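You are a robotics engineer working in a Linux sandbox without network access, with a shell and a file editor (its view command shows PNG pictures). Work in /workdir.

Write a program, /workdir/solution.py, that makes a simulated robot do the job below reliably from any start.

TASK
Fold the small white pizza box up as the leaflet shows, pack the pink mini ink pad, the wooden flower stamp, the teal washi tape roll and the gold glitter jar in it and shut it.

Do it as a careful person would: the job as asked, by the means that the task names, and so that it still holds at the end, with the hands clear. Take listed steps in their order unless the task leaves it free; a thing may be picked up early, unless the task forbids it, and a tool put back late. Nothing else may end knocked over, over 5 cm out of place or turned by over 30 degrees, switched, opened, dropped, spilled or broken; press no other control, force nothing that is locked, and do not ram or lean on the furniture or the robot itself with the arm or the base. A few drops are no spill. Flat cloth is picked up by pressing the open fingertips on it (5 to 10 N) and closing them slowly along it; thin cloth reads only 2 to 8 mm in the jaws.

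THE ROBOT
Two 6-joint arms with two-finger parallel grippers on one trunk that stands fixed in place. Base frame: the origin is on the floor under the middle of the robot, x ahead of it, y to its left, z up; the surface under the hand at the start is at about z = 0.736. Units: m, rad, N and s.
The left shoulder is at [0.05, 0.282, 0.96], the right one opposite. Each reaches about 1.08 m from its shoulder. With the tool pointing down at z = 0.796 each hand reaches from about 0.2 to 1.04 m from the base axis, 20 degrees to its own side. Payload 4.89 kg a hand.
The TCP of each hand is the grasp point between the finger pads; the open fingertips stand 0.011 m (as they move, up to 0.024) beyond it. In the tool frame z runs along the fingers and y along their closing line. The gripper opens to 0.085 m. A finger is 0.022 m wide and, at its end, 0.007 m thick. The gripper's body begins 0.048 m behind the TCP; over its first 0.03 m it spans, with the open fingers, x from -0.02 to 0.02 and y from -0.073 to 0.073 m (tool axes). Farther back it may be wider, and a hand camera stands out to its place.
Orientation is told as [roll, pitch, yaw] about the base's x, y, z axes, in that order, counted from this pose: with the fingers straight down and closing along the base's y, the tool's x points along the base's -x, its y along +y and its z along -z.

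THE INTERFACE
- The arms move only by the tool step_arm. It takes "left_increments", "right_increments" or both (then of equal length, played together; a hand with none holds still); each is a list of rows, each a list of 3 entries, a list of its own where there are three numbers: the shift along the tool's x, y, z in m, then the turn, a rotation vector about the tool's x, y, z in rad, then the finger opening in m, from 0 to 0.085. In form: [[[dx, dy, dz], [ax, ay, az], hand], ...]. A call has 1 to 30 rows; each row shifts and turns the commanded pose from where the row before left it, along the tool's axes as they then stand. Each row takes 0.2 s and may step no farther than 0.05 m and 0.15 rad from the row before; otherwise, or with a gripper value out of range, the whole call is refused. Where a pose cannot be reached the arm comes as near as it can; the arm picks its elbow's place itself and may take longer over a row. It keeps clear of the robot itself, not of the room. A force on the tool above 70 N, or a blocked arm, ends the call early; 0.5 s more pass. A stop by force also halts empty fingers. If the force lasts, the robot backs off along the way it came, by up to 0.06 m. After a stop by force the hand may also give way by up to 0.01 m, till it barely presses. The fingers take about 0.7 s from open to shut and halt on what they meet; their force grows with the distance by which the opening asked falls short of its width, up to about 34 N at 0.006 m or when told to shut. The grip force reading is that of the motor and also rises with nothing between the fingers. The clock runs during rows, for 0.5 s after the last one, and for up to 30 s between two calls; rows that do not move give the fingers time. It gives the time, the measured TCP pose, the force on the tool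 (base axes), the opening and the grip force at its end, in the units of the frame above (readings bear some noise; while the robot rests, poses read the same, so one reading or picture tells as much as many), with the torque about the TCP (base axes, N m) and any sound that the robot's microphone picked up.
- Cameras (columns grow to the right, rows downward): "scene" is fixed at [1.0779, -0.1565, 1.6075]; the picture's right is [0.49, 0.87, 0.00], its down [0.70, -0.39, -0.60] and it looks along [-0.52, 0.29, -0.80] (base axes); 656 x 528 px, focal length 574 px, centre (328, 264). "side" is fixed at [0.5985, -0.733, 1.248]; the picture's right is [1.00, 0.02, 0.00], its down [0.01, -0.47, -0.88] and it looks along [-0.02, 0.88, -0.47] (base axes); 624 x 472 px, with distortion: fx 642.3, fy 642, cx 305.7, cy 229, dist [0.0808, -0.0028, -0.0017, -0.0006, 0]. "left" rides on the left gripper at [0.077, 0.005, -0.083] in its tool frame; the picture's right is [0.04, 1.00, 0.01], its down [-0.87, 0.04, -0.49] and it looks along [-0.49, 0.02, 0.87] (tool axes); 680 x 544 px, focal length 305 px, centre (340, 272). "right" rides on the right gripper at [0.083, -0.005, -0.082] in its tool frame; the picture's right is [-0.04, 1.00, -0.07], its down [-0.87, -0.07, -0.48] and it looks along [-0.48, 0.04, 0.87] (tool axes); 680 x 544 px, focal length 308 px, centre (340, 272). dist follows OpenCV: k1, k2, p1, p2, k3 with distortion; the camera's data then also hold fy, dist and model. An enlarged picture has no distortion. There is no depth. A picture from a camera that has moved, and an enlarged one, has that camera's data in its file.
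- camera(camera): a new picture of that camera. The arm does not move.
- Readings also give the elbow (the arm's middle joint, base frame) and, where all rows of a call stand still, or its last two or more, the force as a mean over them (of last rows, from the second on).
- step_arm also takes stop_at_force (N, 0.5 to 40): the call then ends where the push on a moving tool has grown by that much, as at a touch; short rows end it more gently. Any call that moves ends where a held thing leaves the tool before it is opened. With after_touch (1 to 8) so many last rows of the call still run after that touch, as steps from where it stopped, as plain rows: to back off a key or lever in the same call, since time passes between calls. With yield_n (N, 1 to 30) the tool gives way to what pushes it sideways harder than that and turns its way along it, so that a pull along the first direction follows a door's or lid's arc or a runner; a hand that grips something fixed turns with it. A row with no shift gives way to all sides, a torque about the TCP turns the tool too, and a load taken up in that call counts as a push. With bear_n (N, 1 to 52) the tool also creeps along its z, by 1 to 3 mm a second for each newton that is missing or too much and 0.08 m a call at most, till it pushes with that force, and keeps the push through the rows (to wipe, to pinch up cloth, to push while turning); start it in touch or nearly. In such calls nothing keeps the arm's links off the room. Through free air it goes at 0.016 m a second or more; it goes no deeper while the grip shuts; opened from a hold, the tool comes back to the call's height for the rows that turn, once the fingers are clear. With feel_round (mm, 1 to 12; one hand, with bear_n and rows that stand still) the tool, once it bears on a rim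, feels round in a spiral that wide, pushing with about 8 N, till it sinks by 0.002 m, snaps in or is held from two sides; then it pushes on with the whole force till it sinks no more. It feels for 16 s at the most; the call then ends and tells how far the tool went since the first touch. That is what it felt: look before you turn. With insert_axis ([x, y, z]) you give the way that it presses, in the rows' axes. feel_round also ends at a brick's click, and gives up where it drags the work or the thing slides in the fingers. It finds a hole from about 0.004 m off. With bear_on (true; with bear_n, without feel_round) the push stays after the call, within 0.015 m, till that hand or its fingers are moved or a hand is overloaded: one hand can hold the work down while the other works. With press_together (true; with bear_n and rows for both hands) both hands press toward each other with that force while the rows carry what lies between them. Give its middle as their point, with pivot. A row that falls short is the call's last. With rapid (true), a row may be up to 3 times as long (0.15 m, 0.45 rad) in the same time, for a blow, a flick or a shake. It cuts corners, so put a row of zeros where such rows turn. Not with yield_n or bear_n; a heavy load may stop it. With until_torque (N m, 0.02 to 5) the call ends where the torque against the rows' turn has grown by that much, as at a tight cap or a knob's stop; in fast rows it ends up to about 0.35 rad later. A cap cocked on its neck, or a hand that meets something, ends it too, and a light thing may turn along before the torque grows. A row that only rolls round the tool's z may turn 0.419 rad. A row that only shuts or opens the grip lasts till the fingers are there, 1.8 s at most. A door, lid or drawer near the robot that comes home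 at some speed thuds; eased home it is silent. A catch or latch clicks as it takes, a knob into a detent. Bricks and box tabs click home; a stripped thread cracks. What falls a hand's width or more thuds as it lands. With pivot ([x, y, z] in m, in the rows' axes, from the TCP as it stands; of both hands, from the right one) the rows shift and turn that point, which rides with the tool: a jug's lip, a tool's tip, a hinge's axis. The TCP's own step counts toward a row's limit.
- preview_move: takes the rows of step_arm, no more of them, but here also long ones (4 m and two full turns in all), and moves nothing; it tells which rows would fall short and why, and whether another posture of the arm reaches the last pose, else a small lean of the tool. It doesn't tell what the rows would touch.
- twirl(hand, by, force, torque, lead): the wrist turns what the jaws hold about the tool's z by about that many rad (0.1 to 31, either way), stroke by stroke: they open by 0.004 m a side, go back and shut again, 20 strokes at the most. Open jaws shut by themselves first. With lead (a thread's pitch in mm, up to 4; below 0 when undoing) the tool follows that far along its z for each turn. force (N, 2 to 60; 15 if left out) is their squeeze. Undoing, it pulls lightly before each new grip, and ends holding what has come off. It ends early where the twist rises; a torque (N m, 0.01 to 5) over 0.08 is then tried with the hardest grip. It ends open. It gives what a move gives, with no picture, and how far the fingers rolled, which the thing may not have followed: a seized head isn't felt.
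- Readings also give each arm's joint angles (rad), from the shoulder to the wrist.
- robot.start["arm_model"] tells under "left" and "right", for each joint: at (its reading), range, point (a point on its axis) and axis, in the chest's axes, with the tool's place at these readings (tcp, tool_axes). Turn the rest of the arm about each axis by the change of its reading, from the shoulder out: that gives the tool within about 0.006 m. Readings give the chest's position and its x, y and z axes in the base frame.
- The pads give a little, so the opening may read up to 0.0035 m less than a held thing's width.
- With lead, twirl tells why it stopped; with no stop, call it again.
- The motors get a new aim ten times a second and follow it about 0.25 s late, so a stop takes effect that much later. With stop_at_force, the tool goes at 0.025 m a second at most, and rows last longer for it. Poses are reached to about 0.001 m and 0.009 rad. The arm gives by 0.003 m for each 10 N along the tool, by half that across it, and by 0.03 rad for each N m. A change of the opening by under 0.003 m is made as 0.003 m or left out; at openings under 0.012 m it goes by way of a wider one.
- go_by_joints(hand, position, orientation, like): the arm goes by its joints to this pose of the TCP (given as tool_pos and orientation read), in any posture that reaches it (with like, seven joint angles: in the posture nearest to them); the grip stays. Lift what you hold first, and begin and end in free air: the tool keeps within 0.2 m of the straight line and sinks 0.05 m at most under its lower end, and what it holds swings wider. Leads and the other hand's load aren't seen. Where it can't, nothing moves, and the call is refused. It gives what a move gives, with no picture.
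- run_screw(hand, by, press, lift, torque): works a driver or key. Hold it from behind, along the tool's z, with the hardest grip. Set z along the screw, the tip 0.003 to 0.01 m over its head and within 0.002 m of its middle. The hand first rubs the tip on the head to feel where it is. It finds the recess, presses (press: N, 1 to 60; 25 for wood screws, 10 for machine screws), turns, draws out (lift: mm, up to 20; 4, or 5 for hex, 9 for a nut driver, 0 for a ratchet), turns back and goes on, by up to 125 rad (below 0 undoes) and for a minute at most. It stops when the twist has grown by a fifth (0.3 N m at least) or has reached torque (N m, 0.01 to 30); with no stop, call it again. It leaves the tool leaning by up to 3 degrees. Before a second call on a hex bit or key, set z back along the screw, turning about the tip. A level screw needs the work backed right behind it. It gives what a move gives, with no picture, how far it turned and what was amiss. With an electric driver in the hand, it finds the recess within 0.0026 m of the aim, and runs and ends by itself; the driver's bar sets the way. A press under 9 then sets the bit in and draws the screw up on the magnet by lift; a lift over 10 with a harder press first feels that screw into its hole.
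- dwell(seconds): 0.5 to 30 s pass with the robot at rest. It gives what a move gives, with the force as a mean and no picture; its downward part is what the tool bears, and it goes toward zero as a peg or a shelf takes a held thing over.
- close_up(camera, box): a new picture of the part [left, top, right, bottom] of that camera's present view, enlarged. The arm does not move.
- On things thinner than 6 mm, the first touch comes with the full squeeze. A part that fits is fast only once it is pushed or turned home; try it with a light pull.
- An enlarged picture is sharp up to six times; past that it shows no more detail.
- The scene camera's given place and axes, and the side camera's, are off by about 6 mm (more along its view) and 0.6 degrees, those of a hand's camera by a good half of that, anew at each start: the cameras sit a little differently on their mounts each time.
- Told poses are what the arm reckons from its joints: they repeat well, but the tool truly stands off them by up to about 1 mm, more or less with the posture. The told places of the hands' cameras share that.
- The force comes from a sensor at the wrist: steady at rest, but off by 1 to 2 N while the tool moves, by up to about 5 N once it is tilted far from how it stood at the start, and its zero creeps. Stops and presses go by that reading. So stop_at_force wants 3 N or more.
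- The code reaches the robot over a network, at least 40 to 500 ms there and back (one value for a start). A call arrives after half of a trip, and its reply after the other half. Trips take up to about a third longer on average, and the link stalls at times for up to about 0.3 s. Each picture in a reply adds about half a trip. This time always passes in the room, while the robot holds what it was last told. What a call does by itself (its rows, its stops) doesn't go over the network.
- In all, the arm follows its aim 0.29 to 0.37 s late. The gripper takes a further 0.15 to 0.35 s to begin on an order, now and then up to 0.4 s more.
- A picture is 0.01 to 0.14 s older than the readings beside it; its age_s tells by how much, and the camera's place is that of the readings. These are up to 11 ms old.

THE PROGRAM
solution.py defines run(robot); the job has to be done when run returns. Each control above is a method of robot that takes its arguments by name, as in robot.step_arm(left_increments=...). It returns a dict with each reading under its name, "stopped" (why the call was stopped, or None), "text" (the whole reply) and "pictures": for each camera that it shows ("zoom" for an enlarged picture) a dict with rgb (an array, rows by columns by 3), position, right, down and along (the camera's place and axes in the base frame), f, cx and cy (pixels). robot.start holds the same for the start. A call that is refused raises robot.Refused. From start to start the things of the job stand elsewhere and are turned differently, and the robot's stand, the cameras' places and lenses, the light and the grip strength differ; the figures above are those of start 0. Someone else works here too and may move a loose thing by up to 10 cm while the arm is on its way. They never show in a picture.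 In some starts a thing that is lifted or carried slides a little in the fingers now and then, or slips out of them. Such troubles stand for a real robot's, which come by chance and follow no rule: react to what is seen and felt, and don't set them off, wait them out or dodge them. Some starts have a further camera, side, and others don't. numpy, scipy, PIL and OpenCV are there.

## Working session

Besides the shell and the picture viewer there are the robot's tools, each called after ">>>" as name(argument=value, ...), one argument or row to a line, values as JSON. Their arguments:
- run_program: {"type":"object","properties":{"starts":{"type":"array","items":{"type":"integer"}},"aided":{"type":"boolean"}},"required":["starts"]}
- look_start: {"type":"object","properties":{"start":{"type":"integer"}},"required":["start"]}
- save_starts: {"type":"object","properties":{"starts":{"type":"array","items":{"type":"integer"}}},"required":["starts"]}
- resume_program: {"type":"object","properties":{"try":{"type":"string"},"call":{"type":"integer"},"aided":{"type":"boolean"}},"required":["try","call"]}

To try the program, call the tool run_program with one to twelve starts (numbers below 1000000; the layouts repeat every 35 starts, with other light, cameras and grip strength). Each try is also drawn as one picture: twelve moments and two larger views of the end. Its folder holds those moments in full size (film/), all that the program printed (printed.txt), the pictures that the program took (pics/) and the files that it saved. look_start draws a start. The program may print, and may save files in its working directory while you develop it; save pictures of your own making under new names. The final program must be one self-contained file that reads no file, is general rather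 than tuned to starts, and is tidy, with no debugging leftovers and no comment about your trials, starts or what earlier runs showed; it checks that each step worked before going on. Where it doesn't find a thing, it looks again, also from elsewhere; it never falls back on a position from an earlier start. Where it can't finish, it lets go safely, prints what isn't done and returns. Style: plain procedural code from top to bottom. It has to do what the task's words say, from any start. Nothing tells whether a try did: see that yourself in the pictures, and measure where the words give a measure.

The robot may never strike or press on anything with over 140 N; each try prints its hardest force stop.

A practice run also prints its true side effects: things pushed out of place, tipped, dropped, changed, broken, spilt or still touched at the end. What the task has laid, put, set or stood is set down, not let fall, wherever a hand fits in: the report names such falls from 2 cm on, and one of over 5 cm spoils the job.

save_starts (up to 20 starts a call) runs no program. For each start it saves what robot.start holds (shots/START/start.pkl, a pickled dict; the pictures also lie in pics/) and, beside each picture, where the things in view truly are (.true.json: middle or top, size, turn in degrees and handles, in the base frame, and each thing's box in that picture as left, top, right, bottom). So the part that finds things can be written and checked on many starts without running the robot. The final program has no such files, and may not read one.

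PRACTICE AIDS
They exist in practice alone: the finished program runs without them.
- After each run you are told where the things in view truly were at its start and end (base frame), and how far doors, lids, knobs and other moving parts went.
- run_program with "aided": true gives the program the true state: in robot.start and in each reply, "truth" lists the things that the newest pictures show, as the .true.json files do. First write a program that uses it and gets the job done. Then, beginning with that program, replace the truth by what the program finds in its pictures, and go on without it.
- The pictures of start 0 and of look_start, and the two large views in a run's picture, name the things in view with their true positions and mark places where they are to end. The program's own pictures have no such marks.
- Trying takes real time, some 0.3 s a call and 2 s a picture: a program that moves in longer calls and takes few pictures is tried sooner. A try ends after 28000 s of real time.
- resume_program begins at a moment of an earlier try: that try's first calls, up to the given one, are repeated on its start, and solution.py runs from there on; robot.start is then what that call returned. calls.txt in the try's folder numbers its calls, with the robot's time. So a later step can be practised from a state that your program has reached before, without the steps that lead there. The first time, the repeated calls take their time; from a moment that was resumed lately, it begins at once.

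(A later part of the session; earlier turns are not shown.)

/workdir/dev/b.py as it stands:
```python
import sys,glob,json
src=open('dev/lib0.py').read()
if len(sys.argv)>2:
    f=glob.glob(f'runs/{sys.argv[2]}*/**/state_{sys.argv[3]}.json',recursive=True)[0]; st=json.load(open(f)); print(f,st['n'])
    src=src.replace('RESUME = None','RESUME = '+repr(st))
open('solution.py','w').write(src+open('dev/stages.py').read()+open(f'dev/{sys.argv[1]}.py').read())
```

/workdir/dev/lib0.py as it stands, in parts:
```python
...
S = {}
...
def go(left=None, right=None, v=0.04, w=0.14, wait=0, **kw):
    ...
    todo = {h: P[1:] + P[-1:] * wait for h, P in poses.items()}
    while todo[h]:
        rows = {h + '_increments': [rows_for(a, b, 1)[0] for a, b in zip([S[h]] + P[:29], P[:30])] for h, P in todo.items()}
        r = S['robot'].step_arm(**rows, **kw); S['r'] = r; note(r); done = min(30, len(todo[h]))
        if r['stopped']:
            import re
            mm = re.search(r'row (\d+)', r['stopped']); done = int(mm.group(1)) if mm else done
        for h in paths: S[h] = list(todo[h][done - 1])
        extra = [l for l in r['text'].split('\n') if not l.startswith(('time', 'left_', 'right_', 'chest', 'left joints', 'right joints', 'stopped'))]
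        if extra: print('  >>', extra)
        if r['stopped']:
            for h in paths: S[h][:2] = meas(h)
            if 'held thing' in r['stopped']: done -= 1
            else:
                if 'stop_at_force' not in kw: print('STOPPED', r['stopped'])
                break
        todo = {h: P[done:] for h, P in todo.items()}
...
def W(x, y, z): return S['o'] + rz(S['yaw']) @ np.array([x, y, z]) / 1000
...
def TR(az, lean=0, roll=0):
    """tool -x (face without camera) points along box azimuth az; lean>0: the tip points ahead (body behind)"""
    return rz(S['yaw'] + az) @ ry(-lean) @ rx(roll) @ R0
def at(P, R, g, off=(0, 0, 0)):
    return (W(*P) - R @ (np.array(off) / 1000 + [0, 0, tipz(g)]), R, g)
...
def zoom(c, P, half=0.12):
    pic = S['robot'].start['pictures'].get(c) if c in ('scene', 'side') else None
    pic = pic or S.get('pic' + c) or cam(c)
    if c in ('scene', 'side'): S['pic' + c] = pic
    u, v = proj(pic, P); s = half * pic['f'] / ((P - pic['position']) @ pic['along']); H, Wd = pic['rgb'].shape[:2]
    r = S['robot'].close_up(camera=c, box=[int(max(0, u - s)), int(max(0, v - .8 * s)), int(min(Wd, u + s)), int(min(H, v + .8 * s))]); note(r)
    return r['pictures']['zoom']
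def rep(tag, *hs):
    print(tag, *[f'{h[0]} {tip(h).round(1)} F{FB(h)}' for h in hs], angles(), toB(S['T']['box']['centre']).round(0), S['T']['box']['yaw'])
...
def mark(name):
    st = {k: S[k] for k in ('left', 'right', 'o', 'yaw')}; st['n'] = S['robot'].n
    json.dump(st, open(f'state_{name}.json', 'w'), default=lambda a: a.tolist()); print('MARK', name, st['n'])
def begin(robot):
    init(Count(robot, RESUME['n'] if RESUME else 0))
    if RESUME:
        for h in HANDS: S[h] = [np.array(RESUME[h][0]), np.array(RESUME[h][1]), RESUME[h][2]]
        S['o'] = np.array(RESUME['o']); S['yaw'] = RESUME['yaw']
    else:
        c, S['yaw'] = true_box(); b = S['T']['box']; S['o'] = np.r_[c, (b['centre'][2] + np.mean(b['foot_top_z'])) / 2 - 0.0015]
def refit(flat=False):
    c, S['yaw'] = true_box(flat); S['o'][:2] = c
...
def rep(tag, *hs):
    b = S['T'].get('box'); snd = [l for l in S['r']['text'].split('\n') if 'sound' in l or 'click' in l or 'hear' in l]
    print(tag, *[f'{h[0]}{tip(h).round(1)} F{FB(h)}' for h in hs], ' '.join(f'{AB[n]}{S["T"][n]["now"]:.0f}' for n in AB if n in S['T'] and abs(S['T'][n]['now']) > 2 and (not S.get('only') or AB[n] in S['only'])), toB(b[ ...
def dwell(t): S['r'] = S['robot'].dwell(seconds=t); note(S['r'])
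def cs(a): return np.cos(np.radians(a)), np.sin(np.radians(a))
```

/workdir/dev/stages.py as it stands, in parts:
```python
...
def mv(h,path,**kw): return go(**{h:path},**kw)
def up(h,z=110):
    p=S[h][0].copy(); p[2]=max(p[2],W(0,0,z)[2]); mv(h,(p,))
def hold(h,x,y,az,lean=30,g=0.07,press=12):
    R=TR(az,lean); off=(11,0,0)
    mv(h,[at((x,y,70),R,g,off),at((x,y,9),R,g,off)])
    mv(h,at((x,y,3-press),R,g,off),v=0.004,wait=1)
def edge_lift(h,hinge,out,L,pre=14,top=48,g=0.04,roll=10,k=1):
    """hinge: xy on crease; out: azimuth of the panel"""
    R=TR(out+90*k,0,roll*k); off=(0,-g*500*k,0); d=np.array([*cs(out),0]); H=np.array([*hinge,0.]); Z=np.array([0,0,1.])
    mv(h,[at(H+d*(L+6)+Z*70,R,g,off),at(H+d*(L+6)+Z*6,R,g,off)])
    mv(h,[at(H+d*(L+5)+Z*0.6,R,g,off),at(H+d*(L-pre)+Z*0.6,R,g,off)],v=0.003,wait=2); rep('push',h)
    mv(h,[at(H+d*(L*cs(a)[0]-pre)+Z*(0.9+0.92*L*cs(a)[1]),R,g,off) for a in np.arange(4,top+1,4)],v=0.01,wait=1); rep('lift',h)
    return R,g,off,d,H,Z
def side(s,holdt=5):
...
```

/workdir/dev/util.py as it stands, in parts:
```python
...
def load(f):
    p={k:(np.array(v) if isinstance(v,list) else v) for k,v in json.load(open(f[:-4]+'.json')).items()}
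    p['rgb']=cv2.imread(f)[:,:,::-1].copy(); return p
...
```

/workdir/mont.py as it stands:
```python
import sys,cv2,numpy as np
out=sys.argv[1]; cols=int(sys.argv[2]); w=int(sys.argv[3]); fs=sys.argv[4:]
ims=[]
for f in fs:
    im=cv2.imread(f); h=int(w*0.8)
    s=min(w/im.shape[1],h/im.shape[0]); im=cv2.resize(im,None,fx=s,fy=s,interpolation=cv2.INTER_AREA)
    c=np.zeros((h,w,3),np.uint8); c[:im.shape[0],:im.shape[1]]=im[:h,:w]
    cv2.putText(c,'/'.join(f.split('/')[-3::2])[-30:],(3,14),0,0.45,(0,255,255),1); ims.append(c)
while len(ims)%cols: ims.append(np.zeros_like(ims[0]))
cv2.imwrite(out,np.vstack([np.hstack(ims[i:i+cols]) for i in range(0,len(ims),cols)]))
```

>>> resume_program(
  try="019_start0",
  call=48,
  aided=true,
)

```text
start 0: the program crashed; ended at 175 s after 31 calls; force stops 0; side effects: kit box is still touched; kit box inner is still touched; picture: runs/021_start0/film.png
truly, at the start (base frame, m): small white pizza box middle [0.529, 0.179, 0.737], turned -103.0 degrees; pink mini ink pad middle [0.54, -0.125, 0.755], turned -128.0 degrees; small white pizza box inside top [0.531, 0.179, 0.738], turned -103.0 degrees; wooden flower stamp middle [0.573, -0.053, 0.756], turned -129.0 degrees; teal washi tape roll middle [0.61, -0.187, 0.753], turned 85.0 degrees; gold glitter jar middle [0.651, -0.105, 0.757], turned -58.0 degrees; small white pizza box left side middle [0.55, 0.273, 0.737], turned to 0.0 degrees (shut 90.0, open 0.0); small white pizza box left back ear middle [0.648, 0.25, 0.737], turned to 0.0 degrees (shut 90.0, open 0.0); small white pizza box back wall middle [0.628, 0.157, 0.737], turned to -0.0 degrees (shut 90.0, open 0.0); small white pizza box left front ear middle [0.451, 0.296,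 0.737], turned to 0.0 degrees (shut 90.0, open 0.0); small white pizza box front wall middle [0.43, 0.202, 0.737], turned to -0.0 degrees (shut 90.0, open 0.0); small white pizza box wall top middle [0.408, 0.207, 0.737], turned to 0.0 degrees (shut 90.0, open 0.0); small white pizza box right side middle [0.508, 0.086, 0.737], turned to 0.0 degrees (shut 90.0, open 0.0); small white pizza box left lid wing middle [0.743, 0.219, 0.737], turned to 0.0 degrees (shut 90.0, open 0.0); small white pizza box right back ear middle [0.606, 0.064, 0.737], turned to 0.0 degrees (shut 90.0, open 0.0); small white pizza box lid middle [0.721, 0.135, 0.737], turned to 0.0 degrees (shut 90.0, open 0.0)
truly, at the end (base frame, m): small white pizza box middle [0.544, 0.182, 0.737], turned -99.0 degrees; pink mini ink pad middle [0.54, -0.125, 0.755], turned -128.0 degrees; small white pizza box inside top [0.545, 0.182, 0.738], turned -99.0 degrees; wooden flower stamp middle [0.573, -0.053, 0.756], turned -129.0 degrees; teal washi tape roll middle [0.61, -0.187, 0.753], turned 85.0 degrees; gold glitter jar middle [0.651, -0.105, 0.757], turned -58.0 degrees; small white pizza box inner wall middle [0.468, 0.195, 0.785], turned to 2.6 degrees (shut 90.0, open 0.0); small white pizza box wall top middle [0.448, 0.198, 0.773], turned to 85.7 degrees (shut 90.0, open 0.0); small white pizza box left side middle [0.557, 0.264, 0.755], turned to 70.0 degrees (shut 90.0, open 0.0); small white pizza box front wall middle [0.454, 0.197, 0.754], turned to 62.2 degrees (shut 90.0, open 0.0); small white pizza box left front ear middle [0.477, 0.254, 0.764], turned to 92.1 degrees (shut 90.0, open 0.0); small white pizza box right front ear middle [0.458, 0.135, 0.763], turned to 91.8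 degrees (shut 90.0, open 0.0); small white pizza box left back ear middle [0.636, 0.231, 0.763], turned to 76.4 degrees (shut 90.0, open 0.0); small white pizza box back wall middle [0.644, 0.166, 0.737], turned to 0.0 degrees (shut 90.0, open 0.0); small white pizza box right side middle [0.531, 0.1, 0.756], turned to 70.3 degrees (shut 90.0, open 0.0); small white pizza box right back ear middle [0.614, 0.108, 0.763], turned to 82.4 degrees (shut 90.0, open 0.0)
truly, parts that move: small white pizza box left side turns from 90 (shut) to 0 (open) degrees: 0 at the start, 0 to 70.1 on the way, 70 at the end; small white pizza box left back ear turns from 90 (shut) to 0 (open) degrees: 0 at the start, 0 to 76.4 on the way, 76.4 at the end; small white pizza box back wall turns from 90 (shut) to 0 (open) degrees: -0 at the start, -0 to -0 on the way, 0 at the end; small white pizza box left front ear turns from 90 (shut) to 0 (open) degrees: 0 at the start, 0 to 104.2 on the way, 92.1 at the end; small white pizza box front wall turns from 90 (shut) to 0 (open) degrees: -0 at the start, -0.1 to 69.7 on the way, 62.2 at the end; small white pizza box wall top turns from 90 (shut) to 0 (open) degrees: 0 at the start, 0 to 105.9 on the way, 85.7 at the end; small white pizza box right side turns from 90 (shut) to 0 (open) degrees: 0 at the start, 0 to 70.3 on the way, 70.3 at the end; small white pizza box left lid wing turns from 90 (shut) to 0 (open) degrees: 0 at the start, 0 to 0 on the way, 0 at the end
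6 FW62 WT72 IW24 [-3.  3.  2.] t0
0.04 r[ -0.9 -79.6  45.3] F[-0.9 -2.5  4. ] LS69 RS69 LFE96 RFE96 FW62 WT72 IW24 [-3.  3.  2.] t0
unroll r[ -1.3 -79.4  39.9] F[ 0.9 -0.4  4.3] LS69 RS69 LFE91 RFE91 FW58 WT73 IW23 [-3.  3.  2.] t0
20 r[ -1.5 -76.   40.9] F[  4.4 -21.4  17.6] LS69 RS69 LFE96 RFE96 FW67 WT80 IW5 [-3.  3.  2.] t0
40 r[ -1.6 -77.3  40.7] F[  5.6 -21.1  28.8] LS69 RS69 LFE96 RFE96 FW67 WT83 IW2 [-3.  4.  2.] t0
60 r[ -1.6 -80.2  38.5] F[ 10.3 -23.3  37.7] LS70 RS70 LFE99 RFE99 FW64 WT100 IW-15 [-3.  4.  2.] t0
75 r[ -1.7 -83.4  38.3] F[ 10.9 -22.9  40.5] LS70 RS70 LFE99 RFE99 FW63 WT104 IW-18 [-3.  4.  2.] t0
90 r[ -1.6 -85.2  38.1] F[ 10.9 -22.   41.9] LS70 RS70 LFE99 RFE99 FW62 WT106 IW-19 [-3.  4.  2.] t0
sq r[ -1.6 -85.2  38.1] F[ 10.7 -22.1  41.8] LS70 RS70 LFE99 RFE99 FW62 WT106 IW-19 [-3.  4.  2.] t0
0.0152
time: 175.3
left_tool_pos: [0.5549, 0.2274, 0.7585]
left_orientation: [0.024, -0.523, -1.796]
left_ft_force: [6.8, 2.2, 23.9]
left_mean force: [6.39, 1.44, 24.24]
left_ft_torque: [-0.12, -0.34, 0.04]
left_grip_width: 0.0625
left_grasp_force: 7.6
left_joint angles: [-0.119, 0.531, 0.0, 2.103, 2.466, 1.072, -1.951]
left_elbow: [0.274, 0.4389, 1.3271]
right_tool_pos: [0.454, 0.1999, 0.8024]
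right_orientation: [0.035, -0.009, 1.388]
right_ft_force: [-2.7, 1.0, 1.7]
right_mean force: [-3.34, 0.53, 1.92]
right_ft_torque: [0.02, -0.02, 0.04]
right_grip_width: 0.0416
right_grasp_force: 0.0
right_joint angles: [0.81, 0.777, 0.0, 1.384, 2.147, 1.538, -0.578]
right_elbow: [0.2599, -0.1991, 1.2631]
right joints allow a turn about the tool's z of: [3.491, -2.443]
chest position: [-0.0002, -0.0001, 0.9599]
chest axes: [[1.0, 0.0, 0.0004], [0.0, 1.0, 0.0001], [-0.0004, -0.0001, 1.0]]
Traceback (most recent call last):
  File "solution.py", line 177, in run
    mv(h,(None,None,0.04),wait=3); rep('open',h)
    ~~^^^^^^^^^^^^^^^^^^^^^^^^^^^
  File "solution.py", line 120, in mv
    def mv(h,path,**kw): return go(**{h:path},**kw)
                                ~~^^^^^^^^^^^^^^^^^
  File "solution.py", line 58, in go
    if np.linalg.norm(meas(h)[0] - S[h][0]) > 0.02: print(r['text']); raise RuntimeError('off ' + h)
                                                                      ^^^^^^^^^^^^^^^^^^^^^^^^^^^^^^
RuntimeError: off right
```

```bash
cd /workdir && head -20 runs/021_start0/printed.txt; python3 mont.py tmp/a.png 4 450 $(ls runs/021_start0/pics/*zoom.png | head -4)
```

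```text
(-158, 8) r[  -0.8 -172.5    9.1] F[  0.2 -10.5   3.1] LS66 RS66 LFE86 RFE87 WT20 IW5 [0. 0. 2.] t0
(-151, 15) r[  -0.8 -167.7   17.6] F[  2.5 -14.3   7. ] LS66 RS66 LFE86 RFE87 WT28 IW10 [0. 0. 2.] t0
(-142, 21) r[  -0.7 -158.4   26.9] F[  4.5 -15.5  15.1] LS66 RS66 LFE86 RFE87 WT39 IW18 [0. 0. 2.] t0
(-132, 25) r[  -0.9 -145.1   25.7] F[ 1.  -4.2  2.8] LS66 RS66 LFE86 RFE87 FW4 WT48 IW28 [0. 0. 2.] t0
(-122, 28) r[  -0.7 -134.7   28.9] F[ 0.6 -3.7  2.3] LS66 RS66 LFE86 RFE87 FW7 WT59 IW27 [0. 0. 2.] t0
(14, 75, 20, 21) r[  -0.7 -125.3   32.4] F[-0.4 -3.8  0.3] LS66 RS66 LFE86 RFE87 FW13 WT69 IW26 [0. 0. 2.] t0
(30, 75, 20, 21) r[  -0.8 -114.1   40.5] F[-0.4 -4.   0.9] LS66 RS66 LFE86 RFE87 FW29 WT71 IW23 [-0.  1.  2.] t0
(45, 75, 20, 21) r[  -0.7 -100.5   46.4] F[ 0.8 -3.3  1.7] LS66 RS66 LFE86 RFE87 FW44 WT71 IW21 [-0.  1.  2.] t0
(60, 75, 20, 21) r[ -0.7 -86.8  48.8] F[ 1.  -4.   2.8] LS66 RS66 LFE90 RFE90 FW61 WT71 IW20 [-0.  1.  2.] t0
(75, 75, 20, 21) r[ -1.9 -73.2  51.2] F[-0.2 -6.7 12.2] LS66 RS66 LFE98 RFE98 FW68 WT69 IW20 [-3.  3.  2.] t0
(88, 80, 20, 21) r[ -1.7 -70.7  49.8] F[  5.5 -29.2  27.4] LS68 RS68 LFE104 RFE104 FW70 WT74 IW15 [-3.  3.  2.] t0
MARK rolled 64
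roll r[ -2.1 -70.4  51.2] F[  4.3 -32.6  33.3] LS68 RS68 LFE104 RFE104 FW70 WT74 IW16 [-3.  3.  2.] t0
[ -0.     -53.5273  61.6399]
0.013 r[ -2.2 -68.   47. ] F[ 1.6 -9.1 16.8] LS68 RS68 LFE101 RFE100 FW66 WT69 IW26 [-3.  3.  2.] t0
0.02 r[ -1.6 -70.6  45.5] F[-1.4 -4.6 11.7] LS68 RS69 LFE97 RFE97 FW63 WT71 IW24 [-3.  3.  2.] t0
0.03 r[ -1.6 -74.9  43.8] F[-2.4 -2.3  4.3] LS69 RS69 LFE97 RFE96 FW62 WT72 IW24 [-3.  3.  2.] t0
0.04 r[ -0.9 -79.6  45.3] F[-0.9 -2.5  4. ] LS69 RS69 LFE96 RFE96 FW62 WT72 IW24 [-3.  3.  2.] t0
unroll r[ -1.3 -79.4  39.9] F[ 0.9 -0.4  4.3] LS69 RS69 LFE91 RFE91 FW58 WT73 IW23 [-3.  3.  2.] t0
20 r[ -1.5 -76.   40.9] F[  4.4 -21.4  17.6] LS69 RS69 LFE96 RFE96 FW67 WT80 IW5 [-3.  3.  2.] t0
```

View /workdir/tmp/a.png

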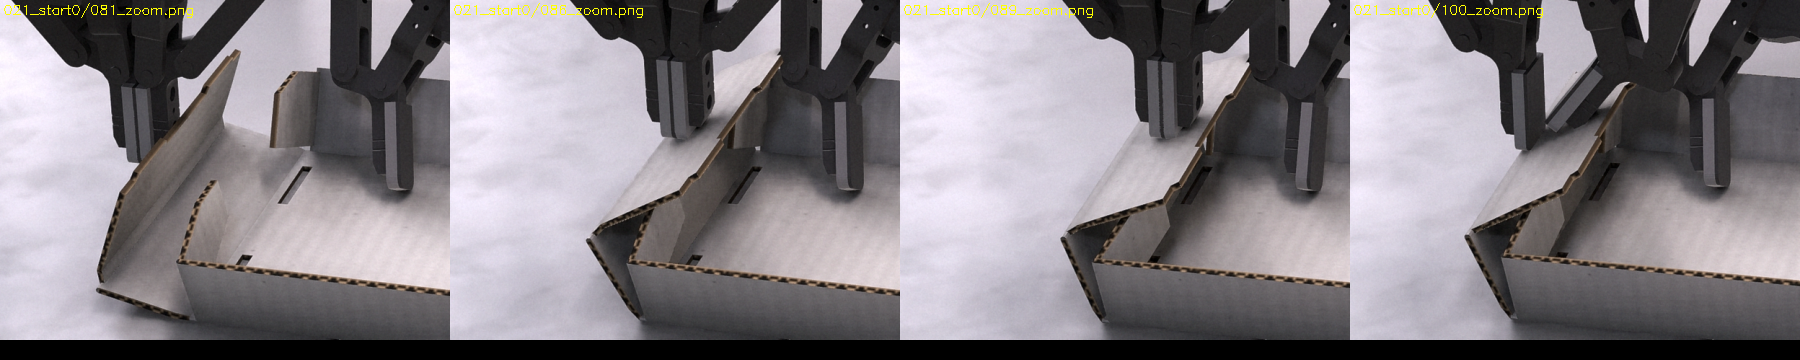

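```bash
cd /workdir && cat > dev/e9.py <<'EOF'
def chain(fw,wt,iw,r,n):
    p=np.array([-81.6,1.5]); 
    for a,L in ((fw,39.1),(fw+wt,6.6),(fw+wt+iw,r)): p=p+L*np.array([-cs(a)[0],cs(a)[1]])
    return p+n*np.array([-cs(a)[1],-cs(a)[0]])
def run(robot):
    begin(robot); S['only']=['LS','RS','LFE','RFE','FW','WT','IW']
    up('left',70); refit()
    hold('left',0,35,90,lean=-20,g=0.07,press=6); rep('hold','left')
    up('right',100)
    h='right'
    R,g,off,d,H,Z=edge_lift(h,(0,-120.7),-90,43.3,pre=14,top=60,k=-1)
    mv(h,[at(H+d*52+Z*35,R,g,off),at(H+d*52+Z*50,R,g,off)],v=0.015); rep('rel',h)
    refit()
    B=lambda y,z,g=0.0,roll=0: at((0,y,z),TR(180,0,roll),g,(0,-g*500,0))
    mv(h,[B(-182,50),B(-182,4)],wait=2)
    mv(h,[B(y-11,z) for y,z in [(-158,7),(-151,16),(-142,23),(-132,27),(-122,30)]],v=0.004,wait=1); rep('v',h)
    mark('v')
    N=lambda *a: B(*(chain(*a,7)-[5,7.5]))
    for a in [(14,70,20,21),(45,65,15,21),(60,60,15,21),(75,60,15,21),(88,65,15,21),(90,75,20,21),(90,80,30,21)]:
        mv(h,N(*a),v=0.004,wait=1); rep(a,h)
        if a[0] in (75,88,90): zoom('side',W(0,-90,25),0.09)
    mark('rolled')
EOF
python3 dev/b.py e9 015 ears
```

```text
runs/015_start0/state_ears.json 38
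```

>>> resume_program(
  try="015_start0",
  call=38,
  aided=true,
)

```text
start 0: the program crashed; ended at 152 s after 16 calls; force stops 1, the hardest at 78 N; side effects: kit box is still touched; picture: runs/022_start0/film.png
truly, at the start (base frame, m): small white pizza box middle [0.529, 0.179, 0.737], turned -103.0 degrees; pink mini ink pad middle [0.54, -0.125, 0.755], turned -128.0 degrees; small white pizza box inside top [0.531, 0.179, 0.738], turned -103.0 degrees; wooden flower stamp middle [0.573, -0.053, 0.756], turned -129.0 degrees; teal washi tape roll middle [0.61, -0.187, 0.753], turned 85.0 degrees; gold glitter jar middle [0.651, -0.105, 0.757], turned -58.0 degrees; small white pizza box left side middle [0.55, 0.273, 0.737], turned to 0.0 degrees (shut 90.0, open 0.0); small white pizza box left back ear middle [0.648, 0.25, 0.737], turned to 0.0 degrees (shut 90.0, open 0.0); small white pizza box back wall middle [0.628, 0.157, 0.737], turned to -0.0 degrees (shut 90.0, open 0.0); small white pizza box left front ear middle [0.451, 0.296, 0.737], turned to 0.0 degrees (shut 90.0, open 0.0); small white pizza box front wall middle [0.43, 0.202, 0.737], turned to -0.0 degrees (shut 90.0, open 0.0); small white pizza box wall top middle [0.408, 0.207, 0.737], turned to 0.0 degrees (shut 90.0, open 0.0); small white pizza box right side middle [0.508, 0.086, 0.737], turned to 0.0 degrees (shut 90.0, open 0.0); small white pizza box left lid wing middle [0.743, 0.219, 0.737], turned to 0.0 degrees (shut 90.0, open 0.0); small white pizza box right back ear middle [0.606, 0.064, 0.737], turned to 0.0 degrees (shut 90.0, open 0.0); small white pizza box lid middle [0.721, 0.135, 0.737], turned to 0.0 degrees (shut 90.0,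 open 0.0)
truly, at the end (base frame, m): small white pizza box middle [0.55, 0.178, 0.737], turned -102.0 degrees; pink mini ink pad middle [0.54, -0.125, 0.755], turned -128.0 degrees; small white pizza box inside top [0.552, 0.178, 0.738], turned -102.0 degrees; wooden flower stamp middle [0.573, -0.053, 0.756], turned -129.0 degrees; teal washi tape roll middle [0.61, -0.187, 0.753], turned 85.0 degrees; gold glitter jar middle [0.651, -0.105, 0.757], turned -58.0 degrees; small white pizza box wall top middle [0.429, 0.205, 0.737], turned to 0.6 degrees (shut 90.0, open 0.0); small white pizza box front wall middle [0.451, 0.2, 0.737], turned to 0.0 degrees (shut 90.0, open 0.0); small white pizza box inner wall middle [0.407, 0.209, 0.738], turned to 0.8 degrees (shut 90.0, open 0.0); small white pizza box right front ear middle [0.451, 0.134, 0.764], turned to 68.0 degrees (shut 90.0, open 0.0); small white pizza box left front ear middle [0.485, 0.256, 0.765], turned to 86.2 degrees (shut 90.0, open 0.0); small white pizza box left side middle [0.568, 0.261, 0.755], turned to 65.5 degrees (shut 90.0, open 0.0); small white pizza box back wall middle [0.649, 0.157, 0.737], turned to 0.0 degrees (shut 90.0, open 0.0); small white pizza box left back ear middle [0.645, 0.224, 0.764], turned to 76.3 degrees (shut 90.0, open 0.0); small white pizza box right side middle [0.532, 0.096, 0.755], turned to 65.8 degrees (shut 90.0, open 0.0); small white pizza box right back ear middle [0.616, 0.098, 0.764], turned to 82.4 degrees (shut 90.0, open 0.0)
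truly, parts that move: small white pizza box left side turns from 90 (shut) to 0 (open) degrees: 0 at the start, 0 to 65.5 on the way, 65.5 at the end; small white pizza box left back ear turns from 90 (shut) to 0 (open) degrees: 0 at the start, 0 to 76.5 on the way, 76.3 at the end; small white pizza box back wall turns from 90 (shut) to 0 (open) degrees: -0 at the start, -0 to 0.1 on the way, 0 at the end; small white pizza box left front ear turns from 90 (shut) to 0 (open) degrees: 0 at the start, 0 to 86.5 on the way, 86.2 at the end; small white pizza box front wall turns from 90 (shut) to 0 (open) degrees: -0 at the start, -0 to 0.4 on the way, 0 at the end; small white pizza box wall top turns from 90 (shut) to 0 (open) degrees: 0 at the start, 0 to 0.6 on the way, 0.6 at the end; small white pizza box right side turns from 90 (shut) to 0 (open) degrees: 0 at the start, 0 to 65.8 on the way, 65.8 at the end; small white pizza box left lid wing turns from 90 (shut) to 0 (open) degrees: 0 at the start, 0 to 0 on the way, 0 at the end
 1, the hardest at 78 N']
  >> ['stops so far: 1, the hardest at 78 N']
v r[   0.3 -129.7   29.5] F[ 0.8 -0.3 -0.4] LS66 RS66 LFE86 RFE68 [0. 0. 2.] t0
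MARK v 51
  >> ['stops so far: 1, the hardest at 78 N']
(14, 70, 20, 21) r[   1.  -124.4   31.5] F[0.1 0.  0. ] LS66 RS66 LFE86 RFE68 [0. 0. 2.] t0
  >> ['right hand out of reach, approached as far as the arm can: row 3 (row 3: the arm would meet the other arm; short by 0.004 m and 0.0 rad)', 'stops so far: 1, the hardest at 78 N']
(45, 65, 15, 21) r[   1.6 -119.1   36.1] F[-0.   0.2  0.1] LS66 RS66 LFE86 RFE68 [0. 0. 2.] t0
  >> ['right hand out of reach, approached as far as the arm can: row 1 (row 1: the arm would meet the other arm; short by 0.003 m and 0.0 rad)', 'stops so far: 1, the hardest at 78 N']
time: 152.1
left_tool_pos: [0.5711, 0.1793, 0.7559]
left_orientation: [-0.066, 0.246, -0.328]
left_ft_force: [0.4, -0.7, 4.4]
left_ft_torque: [0.2, -0.15, -0.02]
left_grip_width: 0.0708
left_grasp_force: 1.4
left_joint angles: [0.187, 0.621, 0.0, 1.784, 2.152, 1.539, -0.138]
left_elbow: [0.3022, 0.367, 1.3061]
right_tool_pos: [0.4335, 0.2018, 0.7952]
right_orientation: [0.014, 0.002, 1.36]
right_ft_force: [0.3, 0.0, -0.1]
right_ft_torque: [-0.01, 0.04, -0.01]
right_grip_width: 0.0
right_grasp_force: 26.3
right_joint angles: [0.84, 0.768, 0.0, 1.422, 2.183, 1.56, -0.52]
right_elbow: [0.252, -0.195, 1.2659]
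right hand out of reach, approached as far as the arm can: row 1 (row 1: the arm would meet the other arm; short by 0.003 m and 0.0 rad)
right joints allow a turn about the tool's z of: [3.491, -2.443]
chest position: [-0.0001, 0.0001, 0.9602]
chest axes: [[1.0, 0.0, 0.0001], [0.0, 1.0, 0.0], [-0.0001, 0.0, 1.0]]
stops so far: 1, the hardest at 78 N
Traceback (most recent call last):
  File "solution.py", line 170, in run
    mv(h,N(*a),v=0.004,wait=1); rep(a,h)
    ~~^^^^^^^^^^^^^^^^^^^^^^^^
  File "solution.py", line 120, in mv
    def mv(h,path,**kw): return go(**{h:path},**kw)
                                ~~^^^^^^^^^^^^^^^^^
  File "solution.py", line 58, in go
    if np.linalg.norm(meas(h)[0] - S[h][0]) > 0.02: print(r['text']); raise RuntimeError('off ' + h)
                                                                      ^^^^^^^^^^^^^^^^^^^^^^^^^^^^^^
RuntimeError: off right
```

```bash
cd /workdir && cat > z.sh <<'EOF'
#!/bin/bash
d=${3:-$(ls -d runs/* | tail -1)}
python3 mont.py tmp/a.png ${1:-4} ${2:-450} $(ls $d/pics/*.png | grep -v /000_ | grep -v -e side.png -e scene.png)
EOF
chmod +x z.sh; ./z.sh
```

```text
ls: cannot access 'runs/022_start0/pics/*.png': No such file or directory
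Traceback (most recent call last):
  File "/workdir/mont.py", line 10, in <module>
    cv2.imwrite(out,np.vstack([np.hstack(ims[i:i+cols]) for i in range(0,len(ims),cols)]))
                    ~~~~~~~~~^^^^^^^^^^^^^^^^^^^^^^^^^^^^^^^^^^^^^^^^^^^^^^^^^^^^^^^^^^^^
ValueError: need at least one array to concatenate
```

View /workdir/tmp/a.png

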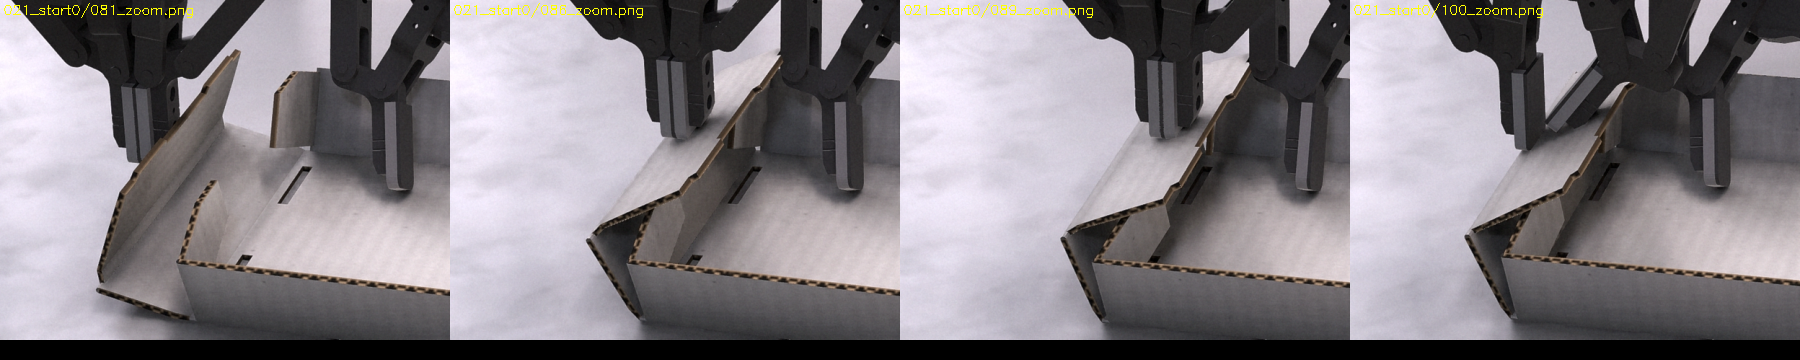

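```bash
cd /workdir && head -8 runs/022_start0/printed.txt | cut -c1-400; python3 - <<'EOF'
import pickle
s=pickle.load(open('shots/0/start.pkl','rb'))
import json
print(json.dumps(s['arm_model']['right']))
EOF
```

```text
hold l[ 0.7 45.2  5.5] F[ -0.4 -10.6  35.8] LS66 RS66 LFE86 RFE87 [0. 0. 2.] t0
  >> ['stops so far: 1, the hardest at 78 N']
STOPPED stopped in row 4 (right hand): the force on the tool passed its limit at 78 N (the readings are from after the stop) (hand on the other arm); the commanded pose is now the measured one
  >> ['stops so far: 1, the hardest at 78 N']
  >> ['stops so far: 1, the hardest at 78 N']
  >> ['stops so far: 1, the hardest at 78 N']
push r[   1.1 -128.     4.3] F[ 1.7 -3.1  0. ] LS66 RS66 LFE86 RFE68 [-2. 15.  2.] t0
  >> ['stops so far: 1, the hardest at 78 N']
{"at": [0.15027, -0.00628, 0.0, 1.75406, 1.74777, 1.5708, 0.15027], "range": [[-2.96706, 2.96706], [-1.65806, 1.95477], [0.0, 0.0], [0.03491, 2.86234], [-1.15192, 4.76475], [-2.96706, 2.96706], [-3.05433, 3.05433]], "point": [[0.06, -0.42, 0.0], [0.0393, -0.2836, 0.0], [0.0393, -0.2836, 0.0], [0.0563, -0.4135, 0.425], [0.4379, -0.3557, 0.356], [0.4188, -0.2301, 0.356], [0.5177, -0.2151, 0.256]], "axis": [[0.0, 0.0, 1.0], [-0.1498, 0.9887, 0.0], [0.0, 0.0, 0.0], [-0.1498, 0.9887, 0.0], [0.1498, -0.9887, 0.0], [-0.9887, -0.1498, 0.0001], [-0.0001, -0.0001, -1.0]], "slides": [false, false, false, false, false, false, false], "tcp": [0.5177, -0.2151, 0.1139], "tool_axes": [[-1.0, -0.0001, 0.0001], [-0.0001, 1.0, -0.0001], [-0.0001, -0.0001, -1.0]]}
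```

```bash
cd /workdir && sed -i "s/hold('left',0,35,90,lean=-20,g=0.07,press=6)/hold('left',-5,40,0,g=0.0,press=12)/" dev/e9.py && sed -i "s/'right joints', 'stopped'))/'right joints', 'stopped', 'stops so'))/" dev/lib0.py && python3 dev/b.py e9 015 ears
```

```text
runs/015_start0/state_ears.json 38
```

>>> resume_program(
  try="015_start0",
  call=38,
  aided=true,
)

```text
start 0: the program ran to its end; ended at 144 s after 23 calls; force stops 0; side effects: kit box is still touched; kit box inner is still touched; picture: runs/023_start0/film.png
truly, at the start (base frame, m): small white pizza box middle [0.529, 0.179, 0.737], turned -103.0 degrees; pink mini ink pad middle [0.54, -0.125, 0.755], turned -128.0 degrees; small white pizza box inside top [0.531, 0.179, 0.738], turned -103.0 degrees; wooden flower stamp middle [0.573, -0.053, 0.756], turned -129.0 degrees; teal washi tape roll middle [0.61, -0.187, 0.753], turned 85.0 degrees; gold glitter jar middle [0.651, -0.105, 0.757], turned -58.0 degrees; small white pizza box left side middle [0.55, 0.273, 0.737], turned to 0.0 degrees (shut 90.0, open 0.0); small white pizza box left back ear middle [0.648, 0.25, 0.737], turned to 0.0 degrees (shut 90.0, open 0.0); small white pizza box back wall middle [0.628, 0.157, 0.737], turned to -0.0 degrees (shut 90.0, open 0.0); small white pizza box left front ear middle [0.451, 0.296, 0.737], turned to 0.0 degrees (shut 90.0, open 0.0); small white pizza box front wall middle [0.43, 0.202, 0.737], turned to -0.0 degrees (shut 90.0, open 0.0); small white pizza box wall top middle [0.408, 0.207, 0.737], turned to 0.0 degrees (shut 90.0, open 0.0); small white pizza box right side middle [0.508, 0.086, 0.737], turned to 0.0 degrees (shut 90.0,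 open 0.0); small white pizza box left lid wing middle [0.743, 0.219, 0.737], turned to 0.0 degrees (shut 90.0, open 0.0); small white pizza box right back ear middle [0.606, 0.064, 0.737], turned to 0.0 degrees (shut 90.0, open 0.0); small white pizza box lid middle [0.721, 0.135, 0.737], turned to 0.0 degrees (shut 90.0, open 0.0)
truly, at the end (base frame, m): small white pizza box middle [0.538, 0.179, 0.737], turned -102.0 degrees; pink mini ink pad middle [0.54, -0.125, 0.755], turned -128.0 degrees; small white pizza box inside top [0.54, 0.179, 0.738], turned -102.0 degrees; wooden flower stamp middle [0.573, -0.053, 0.756], turned -129.0 degrees; teal washi tape roll middle [0.61, -0.187, 0.753], turned 85.0 degrees; gold glitter jar middle [0.651, -0.105, 0.757], turned -58.0 degrees; small white pizza box inner wall middle [0.482, 0.191, 0.78], turned to 72.8 degrees (shut 90.0, open 0.0); small white pizza box wall top middle [0.462, 0.196, 0.779], turned to 20.9 degrees (shut 90.0, open 0.0); small white pizza box front wall middle [0.46, 0.196, 0.757], turned to 92.9 degrees (shut 90.0, open 0.0); small white pizza box back wall middle [0.637, 0.157, 0.737], turned to 0.0 degrees (shut 90.0, open 0.0); small white pizza box left back ear middle [0.633, 0.22, 0.761], turned to 76.4 degrees (shut 90.0, open 0.0); small white pizza box left front ear middle [0.492, 0.255, 0.76], turned to 133.6 degrees (shut 90.0, open 0.0); small white pizza box right front ear middle [0.464, 0.129, 0.76], turned to 133.0 degrees (shut 90.0, open 0.0); small white pizza box right back ear middle [0.605, 0.103, 0.761], turned to 82.5 degrees (shut 90.0, open 0.0); small white pizza box left side middle [0.556, 0.258, 0.756], turned to 75.4 degrees (shut 90.0, open 0.0); small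 white pizza box right side middle [0.521, 0.099, 0.756], turned to 75.5 degrees (shut 90.0, open 0.0)
truly, parts that move: small white pizza box left side turns from 90 (shut) to 0 (open) degrees: 0 at the start, 0 to 75.4 on the way, 75.4 at the end; small white pizza box left back ear turns from 90 (shut) to 0 (open) degrees: 0 at the start, 0 to 76.5 on the way, 76.4 at the end; small white pizza box back wall turns from 90 (shut) to 0 (open) degrees: -0 at the start, -0 to 0.1 on the way, 0 at the end; small white pizza box left front ear turns from 90 (shut) to 0 (open) degrees: 0 at the start, 0 to 133.6 on the way, 133.6 at the end; small white pizza box front wall turns from 90 (shut) to 0 (open) degrees: -0 at the start, -0 to 92.9 on the way, 92.9 at the end; small white pizza box wall top turns from 90 (shut) to 0 (open) degrees: 0 at the start, 0 to 24.7 on the way, 20.9 at the end; small white pizza box right side turns from 90 (shut) to 0 (open) degrees: 0 at the start, 0 to 75.5 on the way, 75.5 at the end; small white pizza box left lid wing turns from 90 (shut) to 0 (open) degrees: 0 at the start, 0 to 0 on the way, 0 at the end
hold l[ 4.8 40.2  8.1] F[ 2.3 -8.5 33.6] LS66 RS66 LFE86 RFE87 [0. 0. 2.] t0
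push r[  -0.8 -135.9    4.3] F[  1.1 -15.3   0.5] LS66 RS66 LFE86 RFE87 [-1.  6.  2.] t0
lift r[  -1.  -109.9   40.9] F[ 2.7 -5.1  4.4] LS66 RS66 LFE86 RFE87 WT25 IW50 [-1.  7.  2.] t0
rel r[  -0.7 -152.5   53.1] F[ 0.9 -0.2 -0.5] LS66 RS66 LFE86 RFE87 WT9 IW22 [-1.  7.  2.] t0
v r[  -1.  -134.2   30.9] F[ 0.1 -4.2  1.3] LS66 RS66 LFE86 RFE87 FW8 WT24 IW69 [ 0. -1.  2.] t0
MARK v 49
(14, 70, 20, 21) r[  -0.9 -127.6   32.4] F[ 0.5 -4.2  0.6] LS66 RS66 LFE86 RFE87 FW11 WT24 IW76 [ 0. -1.  2.] t0
(45, 65, 15, 21) r[  -0.8 -106.8   48.8] F[ 0.  -3.4  0.8] LS66 RS66 LFE86 RFE87 FW34 WT23 IW76 [ 0. -1.  2.] t0
(60, 60, 15, 21) r[ -0.8 -93.8  53.4] F[ 0.8 -3.   1.4] LS66 RS66 LFE86 RFE87 FW46 WT23 IW75 [ 0. -1.  2.] t0
(75, 60, 15, 21) r[ -1.  -77.7  53.3] F[ 1.1 -2.2  1.9] LS66 RS66 LFE86 RFE87 FW63 WT23 IW75 [ 0. -1.  2.] t0
(88, 65, 15, 21) r[ -0.7 -62.8  50.1] F[ 0.9 -0.5  8. ] LS68 RS68 LFE112 RFE111 FW80 WT22 IW73 [ 0. -1.  2.] t0
(90, 75, 20, 21) r[ -0.8 -56.4  46.9] F[ 4.6  2.7 15. ] LS72 RS72 LFE126 RFE125 FW89 WT21 IW73 [ 0. -1.  2.] t0
(90, 80, 30, 21) r[ -0.8 -53.   45.2] F[ 5.1  6.9 22.8] LS75 RS75 LFE133 RFE132 FW93 WT21 IW73 [ 0. -1.  2.] t0
MARK rolled 61
```

```bash
cd /workdir && ./z.sh
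```

```text
(no output)
```

View /workdir/tmp/a.png

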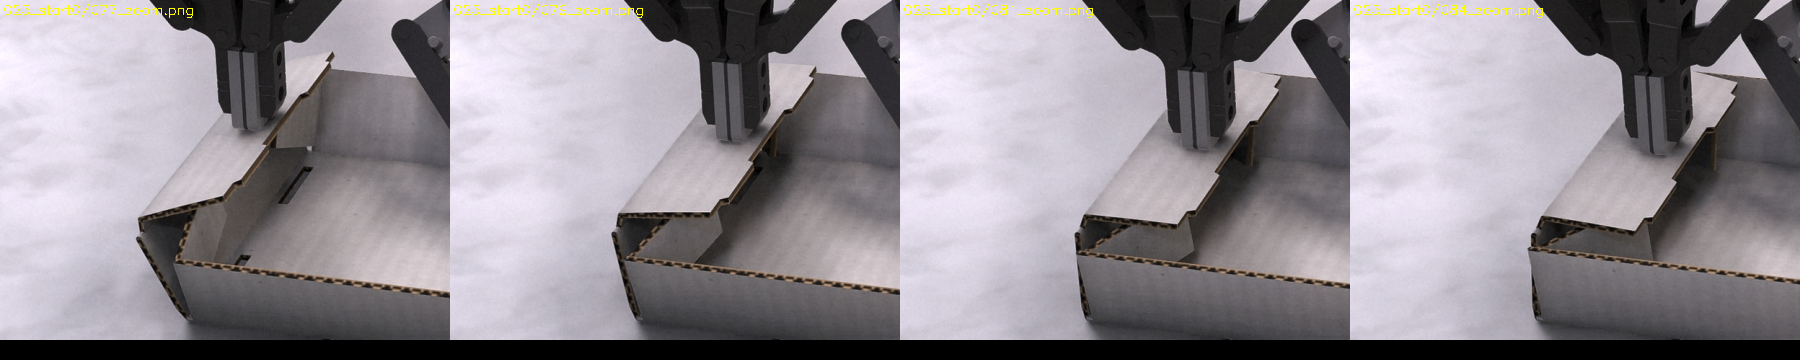

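```bash
cd /workdir && cat >> dev/stages.py <<'EOF'
def chain(fw,wt,iw,r,n):
    p=np.array([-81.6,1.5]); 
    for a,L in ((fw,39.1),(fw+wt,6.6),(fw+wt+iw,r)): p=p+L*np.array([-cs(a)[0],cs(a)[1]])
    return p+n*np.array([-cs(a)[1],-cs(a)[0]])
EOF
cat > dev/e9.py <<'EOF'
def run(robot):
    begin(robot); S['only']=['LS','RS','LFE','RFE','FW','WT','IW']
    up('left',70); refit()
    hold('left',-5,40,0,g=0.0,press=12)
    up('right',100)
    h='right'
    R,g,off,d,H,Z=edge_lift(h,(0,-120.7),-90,43.3,pre=14,top=48,k=-1)
    mv(h,[at(H+d*46+Z*30,R,g,off)],v=0.015); rep('rel',h)
    refit()
    A=lambda y,z,g=0.05,roll=-20: at((0,y,z),TR(180,0,roll),g,(0,g*500,0))
    mv(h,[A(-170,30),A(-170,4)],v=0.01)
    for y,z in [(-158,6),(-149,18),(-139,26),(-128,25),(-115,23),(-100,26),(-83,30),(-74,30)]:
        mv(h,A(y,z),v=0.004,wait=1); rep((y,z),h)
    zoom('side',W(0,-90,25),0.09); dwell(4)
    mv(h,[A(-130,30),A(-135,90)],v=0.01); rep('free',h)
    mark('fw')
    zoom('side',W(0,-90,25),0.09)
EOF
python3 dev/b.py e9 015 ears
```

```text
runs/015_start0/state_ears.json 38
```

>>> resume_program(
  try="015_start0",
  call=38,
  aided=true,
)

```text
start 0: the program ran to its end; ended at 148 s after 23 calls; force stops 0; side effects: kit box is still touched; picture: runs/024_start0/film.png
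truly, at the start (base frame, m): small white pizza box middle [0.529, 0.179, 0.737], turned -103.0 degrees; pink mini ink pad middle [0.54, -0.125, 0.755], turned -128.0 degrees; small white pizza box inside top [0.531, 0.179, 0.738], turned -103.0 degrees; wooden flower stamp middle [0.573, -0.053, 0.756], turned -129.0 degrees; teal washi tape roll middle [0.61, -0.187, 0.753], turned 85.0 degrees; gold glitter jar middle [0.651, -0.105, 0.757], turned -58.0 degrees; small white pizza box left side middle [0.55, 0.273, 0.737], turned to 0.0 degrees (shut 90.0, open 0.0); small white pizza box left back ear middle [0.648, 0.25, 0.737], turned to 0.0 degrees (shut 90.0, open 0.0); small white pizza box back wall middle [0.628, 0.157, 0.737], turned to -0.0 degrees (shut 90.0, open 0.0); small white pizza box left front ear middle [0.451, 0.296, 0.737], turned to 0.0 degrees (shut 90.0, open 0.0); small white pizza box front wall middle [0.43, 0.202, 0.737], turned to -0.0 degrees (shut 90.0, open 0.0); small white pizza box wall top middle [0.408, 0.207, 0.737], turned to 0.0 degrees (shut 90.0, open 0.0); small white pizza box right side middle [0.508, 0.086, 0.737], turned to 0.0 degrees (shut 90.0, open 0.0); small white pizza box left lid wing middle [0.743, 0.219, 0.737], turned to 0.0 degrees (shut 90.0, open 0.0); small white pizza box right back ear middle [0.606, 0.064, 0.737], turned to 0.0 degrees (shut 90.0, open 0.0); small white pizza box lid middle [0.721, 0.135, 0.737], turned to 0.0 degrees (shut 90.0, open 0.0)
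truly, at the end (base frame, m): small white pizza box middle [0.538, 0.179, 0.737], turned -102.0 degrees; pink mini ink pad middle [0.54, -0.125, 0.755], turned -128.0 degrees; small white pizza box inside top [0.54, 0.178, 0.738], turned -102.0 degrees; wooden flower stamp middle [0.573, -0.053, 0.756], turned -129.0 degrees; teal washi tape roll middle [0.61, -0.187, 0.753], turned 85.0 degrees; gold glitter jar middle [0.651, -0.105, 0.757], turned -58.0 degrees; small white pizza box inner wall middle [0.431, 0.202, 0.795], turned to 11.5 degrees (shut 90.0, open 0.0); small white pizza box back wall middle [0.637, 0.157, 0.737], turned to 0.0 degrees (shut 90.0, open 0.0); small white pizza box left back ear middle [0.634, 0.226, 0.764], turned to 76.4 degrees (shut 90.0, open 0.0); small white pizza box wall top middle [0.436, 0.201, 0.773], turned to 9.7 degrees (shut 90.0, open 0.0); small white pizza box right back ear middle [0.604, 0.098, 0.764], turned to 82.5 degrees (shut 90.0, open 0.0); small white pizza box left side middle [0.557, 0.262, 0.754], turned to 62.6 degrees (shut 90.0, open 0.0); small white pizza box right side middle [0.52, 0.095, 0.755], turned to 62.9 degrees (shut 90.0, open 0.0); small white pizza box front wall middle [0.448, 0.198, 0.753], turned to 56.3 degrees (shut 90.0, open 0.0); small white pizza box left front ear middle [0.474, 0.258, 0.765], turned to 86.5 degrees (shut 90.0, open 0.0); small white pizza box right front ear middle [0.447, 0.133, 0.765], turned to 87.0 degrees (shut 90.0, open 0.0)
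truly, parts that move: small white pizza box left side turns from 90 (shut) to 0 (open) degrees: 0 at the start, 0 to 65.5 on the way, 62.6 at the end; small white pizza box left back ear turns from 90 (shut) to 0 (open) degrees: 0 at the start, 0 to 76.5 on the way, 76.4 at the end; small white pizza box back wall turns from 90 (shut) to 0 (open) degrees: -0 at the start, -0 to 0.1 on the way, 0 at the end; small white pizza box left front ear turns from 90 (shut) to 0 (open) degrees: 0 at the start, 0 to 119.9 on the way, 86.5 at the end; small white pizza box front wall turns from 90 (shut) to 0 (open) degrees: -0 at the start, -0 to 100.7 on the way, 56.3 at the end; small white pizza box wall top turns from 90 (shut) to 0 (open) degrees: 0 at the start, 0 to 25.3 on the way, 9.7 at the end; small white pizza box right side turns from 90 (shut) to 0 (open) degrees: 0 at the start, 0 to 65.8 on the way, 62.9 at the end; small white pizza box left lid wing turns from 90 (shut) to 0 (open) degrees: 0 at the start, 0 to 0 on the way, 0 at the end
push r[  -0.8 -135.9    4.3] F[  1.1 -15.3   0.5] LS66 RS66 LFE86 RFE87 [-1.  6.  2.] t0
lift r[  -1.  -119.6   36.8] F[  2.3 -11.1   7.6] LS66 RS66 LFE86 RFE87 WT25 IW30 [-1.  7.  2.] t0
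rel r[  -0.5 -146.    33.5] F[ 1.3  0.3 -0.7] LS66 RS66 LFE86 RFE87 WT8 IW10 [-1.  7.  2.] t0
(-158, 6) r[  -1.2 -134.7   14.6] F[ 1.2 -3.2 -0.5] LS66 RS66 LFE86 RFE87 WT9 IW11 [ 0. -1.  2.] t0
(-149, 18) r[  -0.2 -126.1   25.7] F[ 0.9 -3.  -0.4] LS66 RS66 LFE86 RFE87 FW6 WT16 IW19 [ 0. -1.  2.] t0
(-139, 26) r[  -0.6 -116.5   33.7] F[ 1.5 -3.3  0.2] LS66 RS66 LFE86 RFE87 FW11 WT22 IW24 [ 0. -1.  2.] t0
(-128, 25) r[  -0.4 -105.1   32.4] F[ 1.3 -3.6 -0.1] LS66 RS66 LFE86 RFE87 FW17 WT25 IW26 [ 0. -1.  2.] t0
(-115, 23) r[ -0.8 -93.3  31. ] F[ 2.2 -4.9  0.4] LS66 RS66 LFE86 RFE87 FW34 WT19 IW17 [ 0. -1.  2.] t0
(-100, 26) r[ -0.4 -77.5  33.2] F[ 1.9 -4.   0. ] LS66 RS66 LFE86 RFE87 FW56 WT12 IW12 [ 0. -1.  2.] t0
(-83, 30) r[ -0.4 -60.1  37.9] F[ 2.  -3.   0.1] LS66 RS66 LFE88 RFE88 FW87 WT10 IW12 [ 0. -1.  2.] t0
(-74, 30) r[ -0.6 -53.1  37.7] F[ 2.1 -6.5 -0.5] LS64 RS64 LFE117 RFE118 FW100 WT10 IW12 [ 0. -1.  2.] t0
free r[  -0.7 -110.    97.7] F[ 1.2  0.7 -0.8] LS63 RS63 LFE86 RFE87 FW56 WT10 IW12 [ 0. -1.  2.] t0
MARK fw 60
```

```bash
cd /workdir && ./z.sh 2
```

```text
(no output)
```

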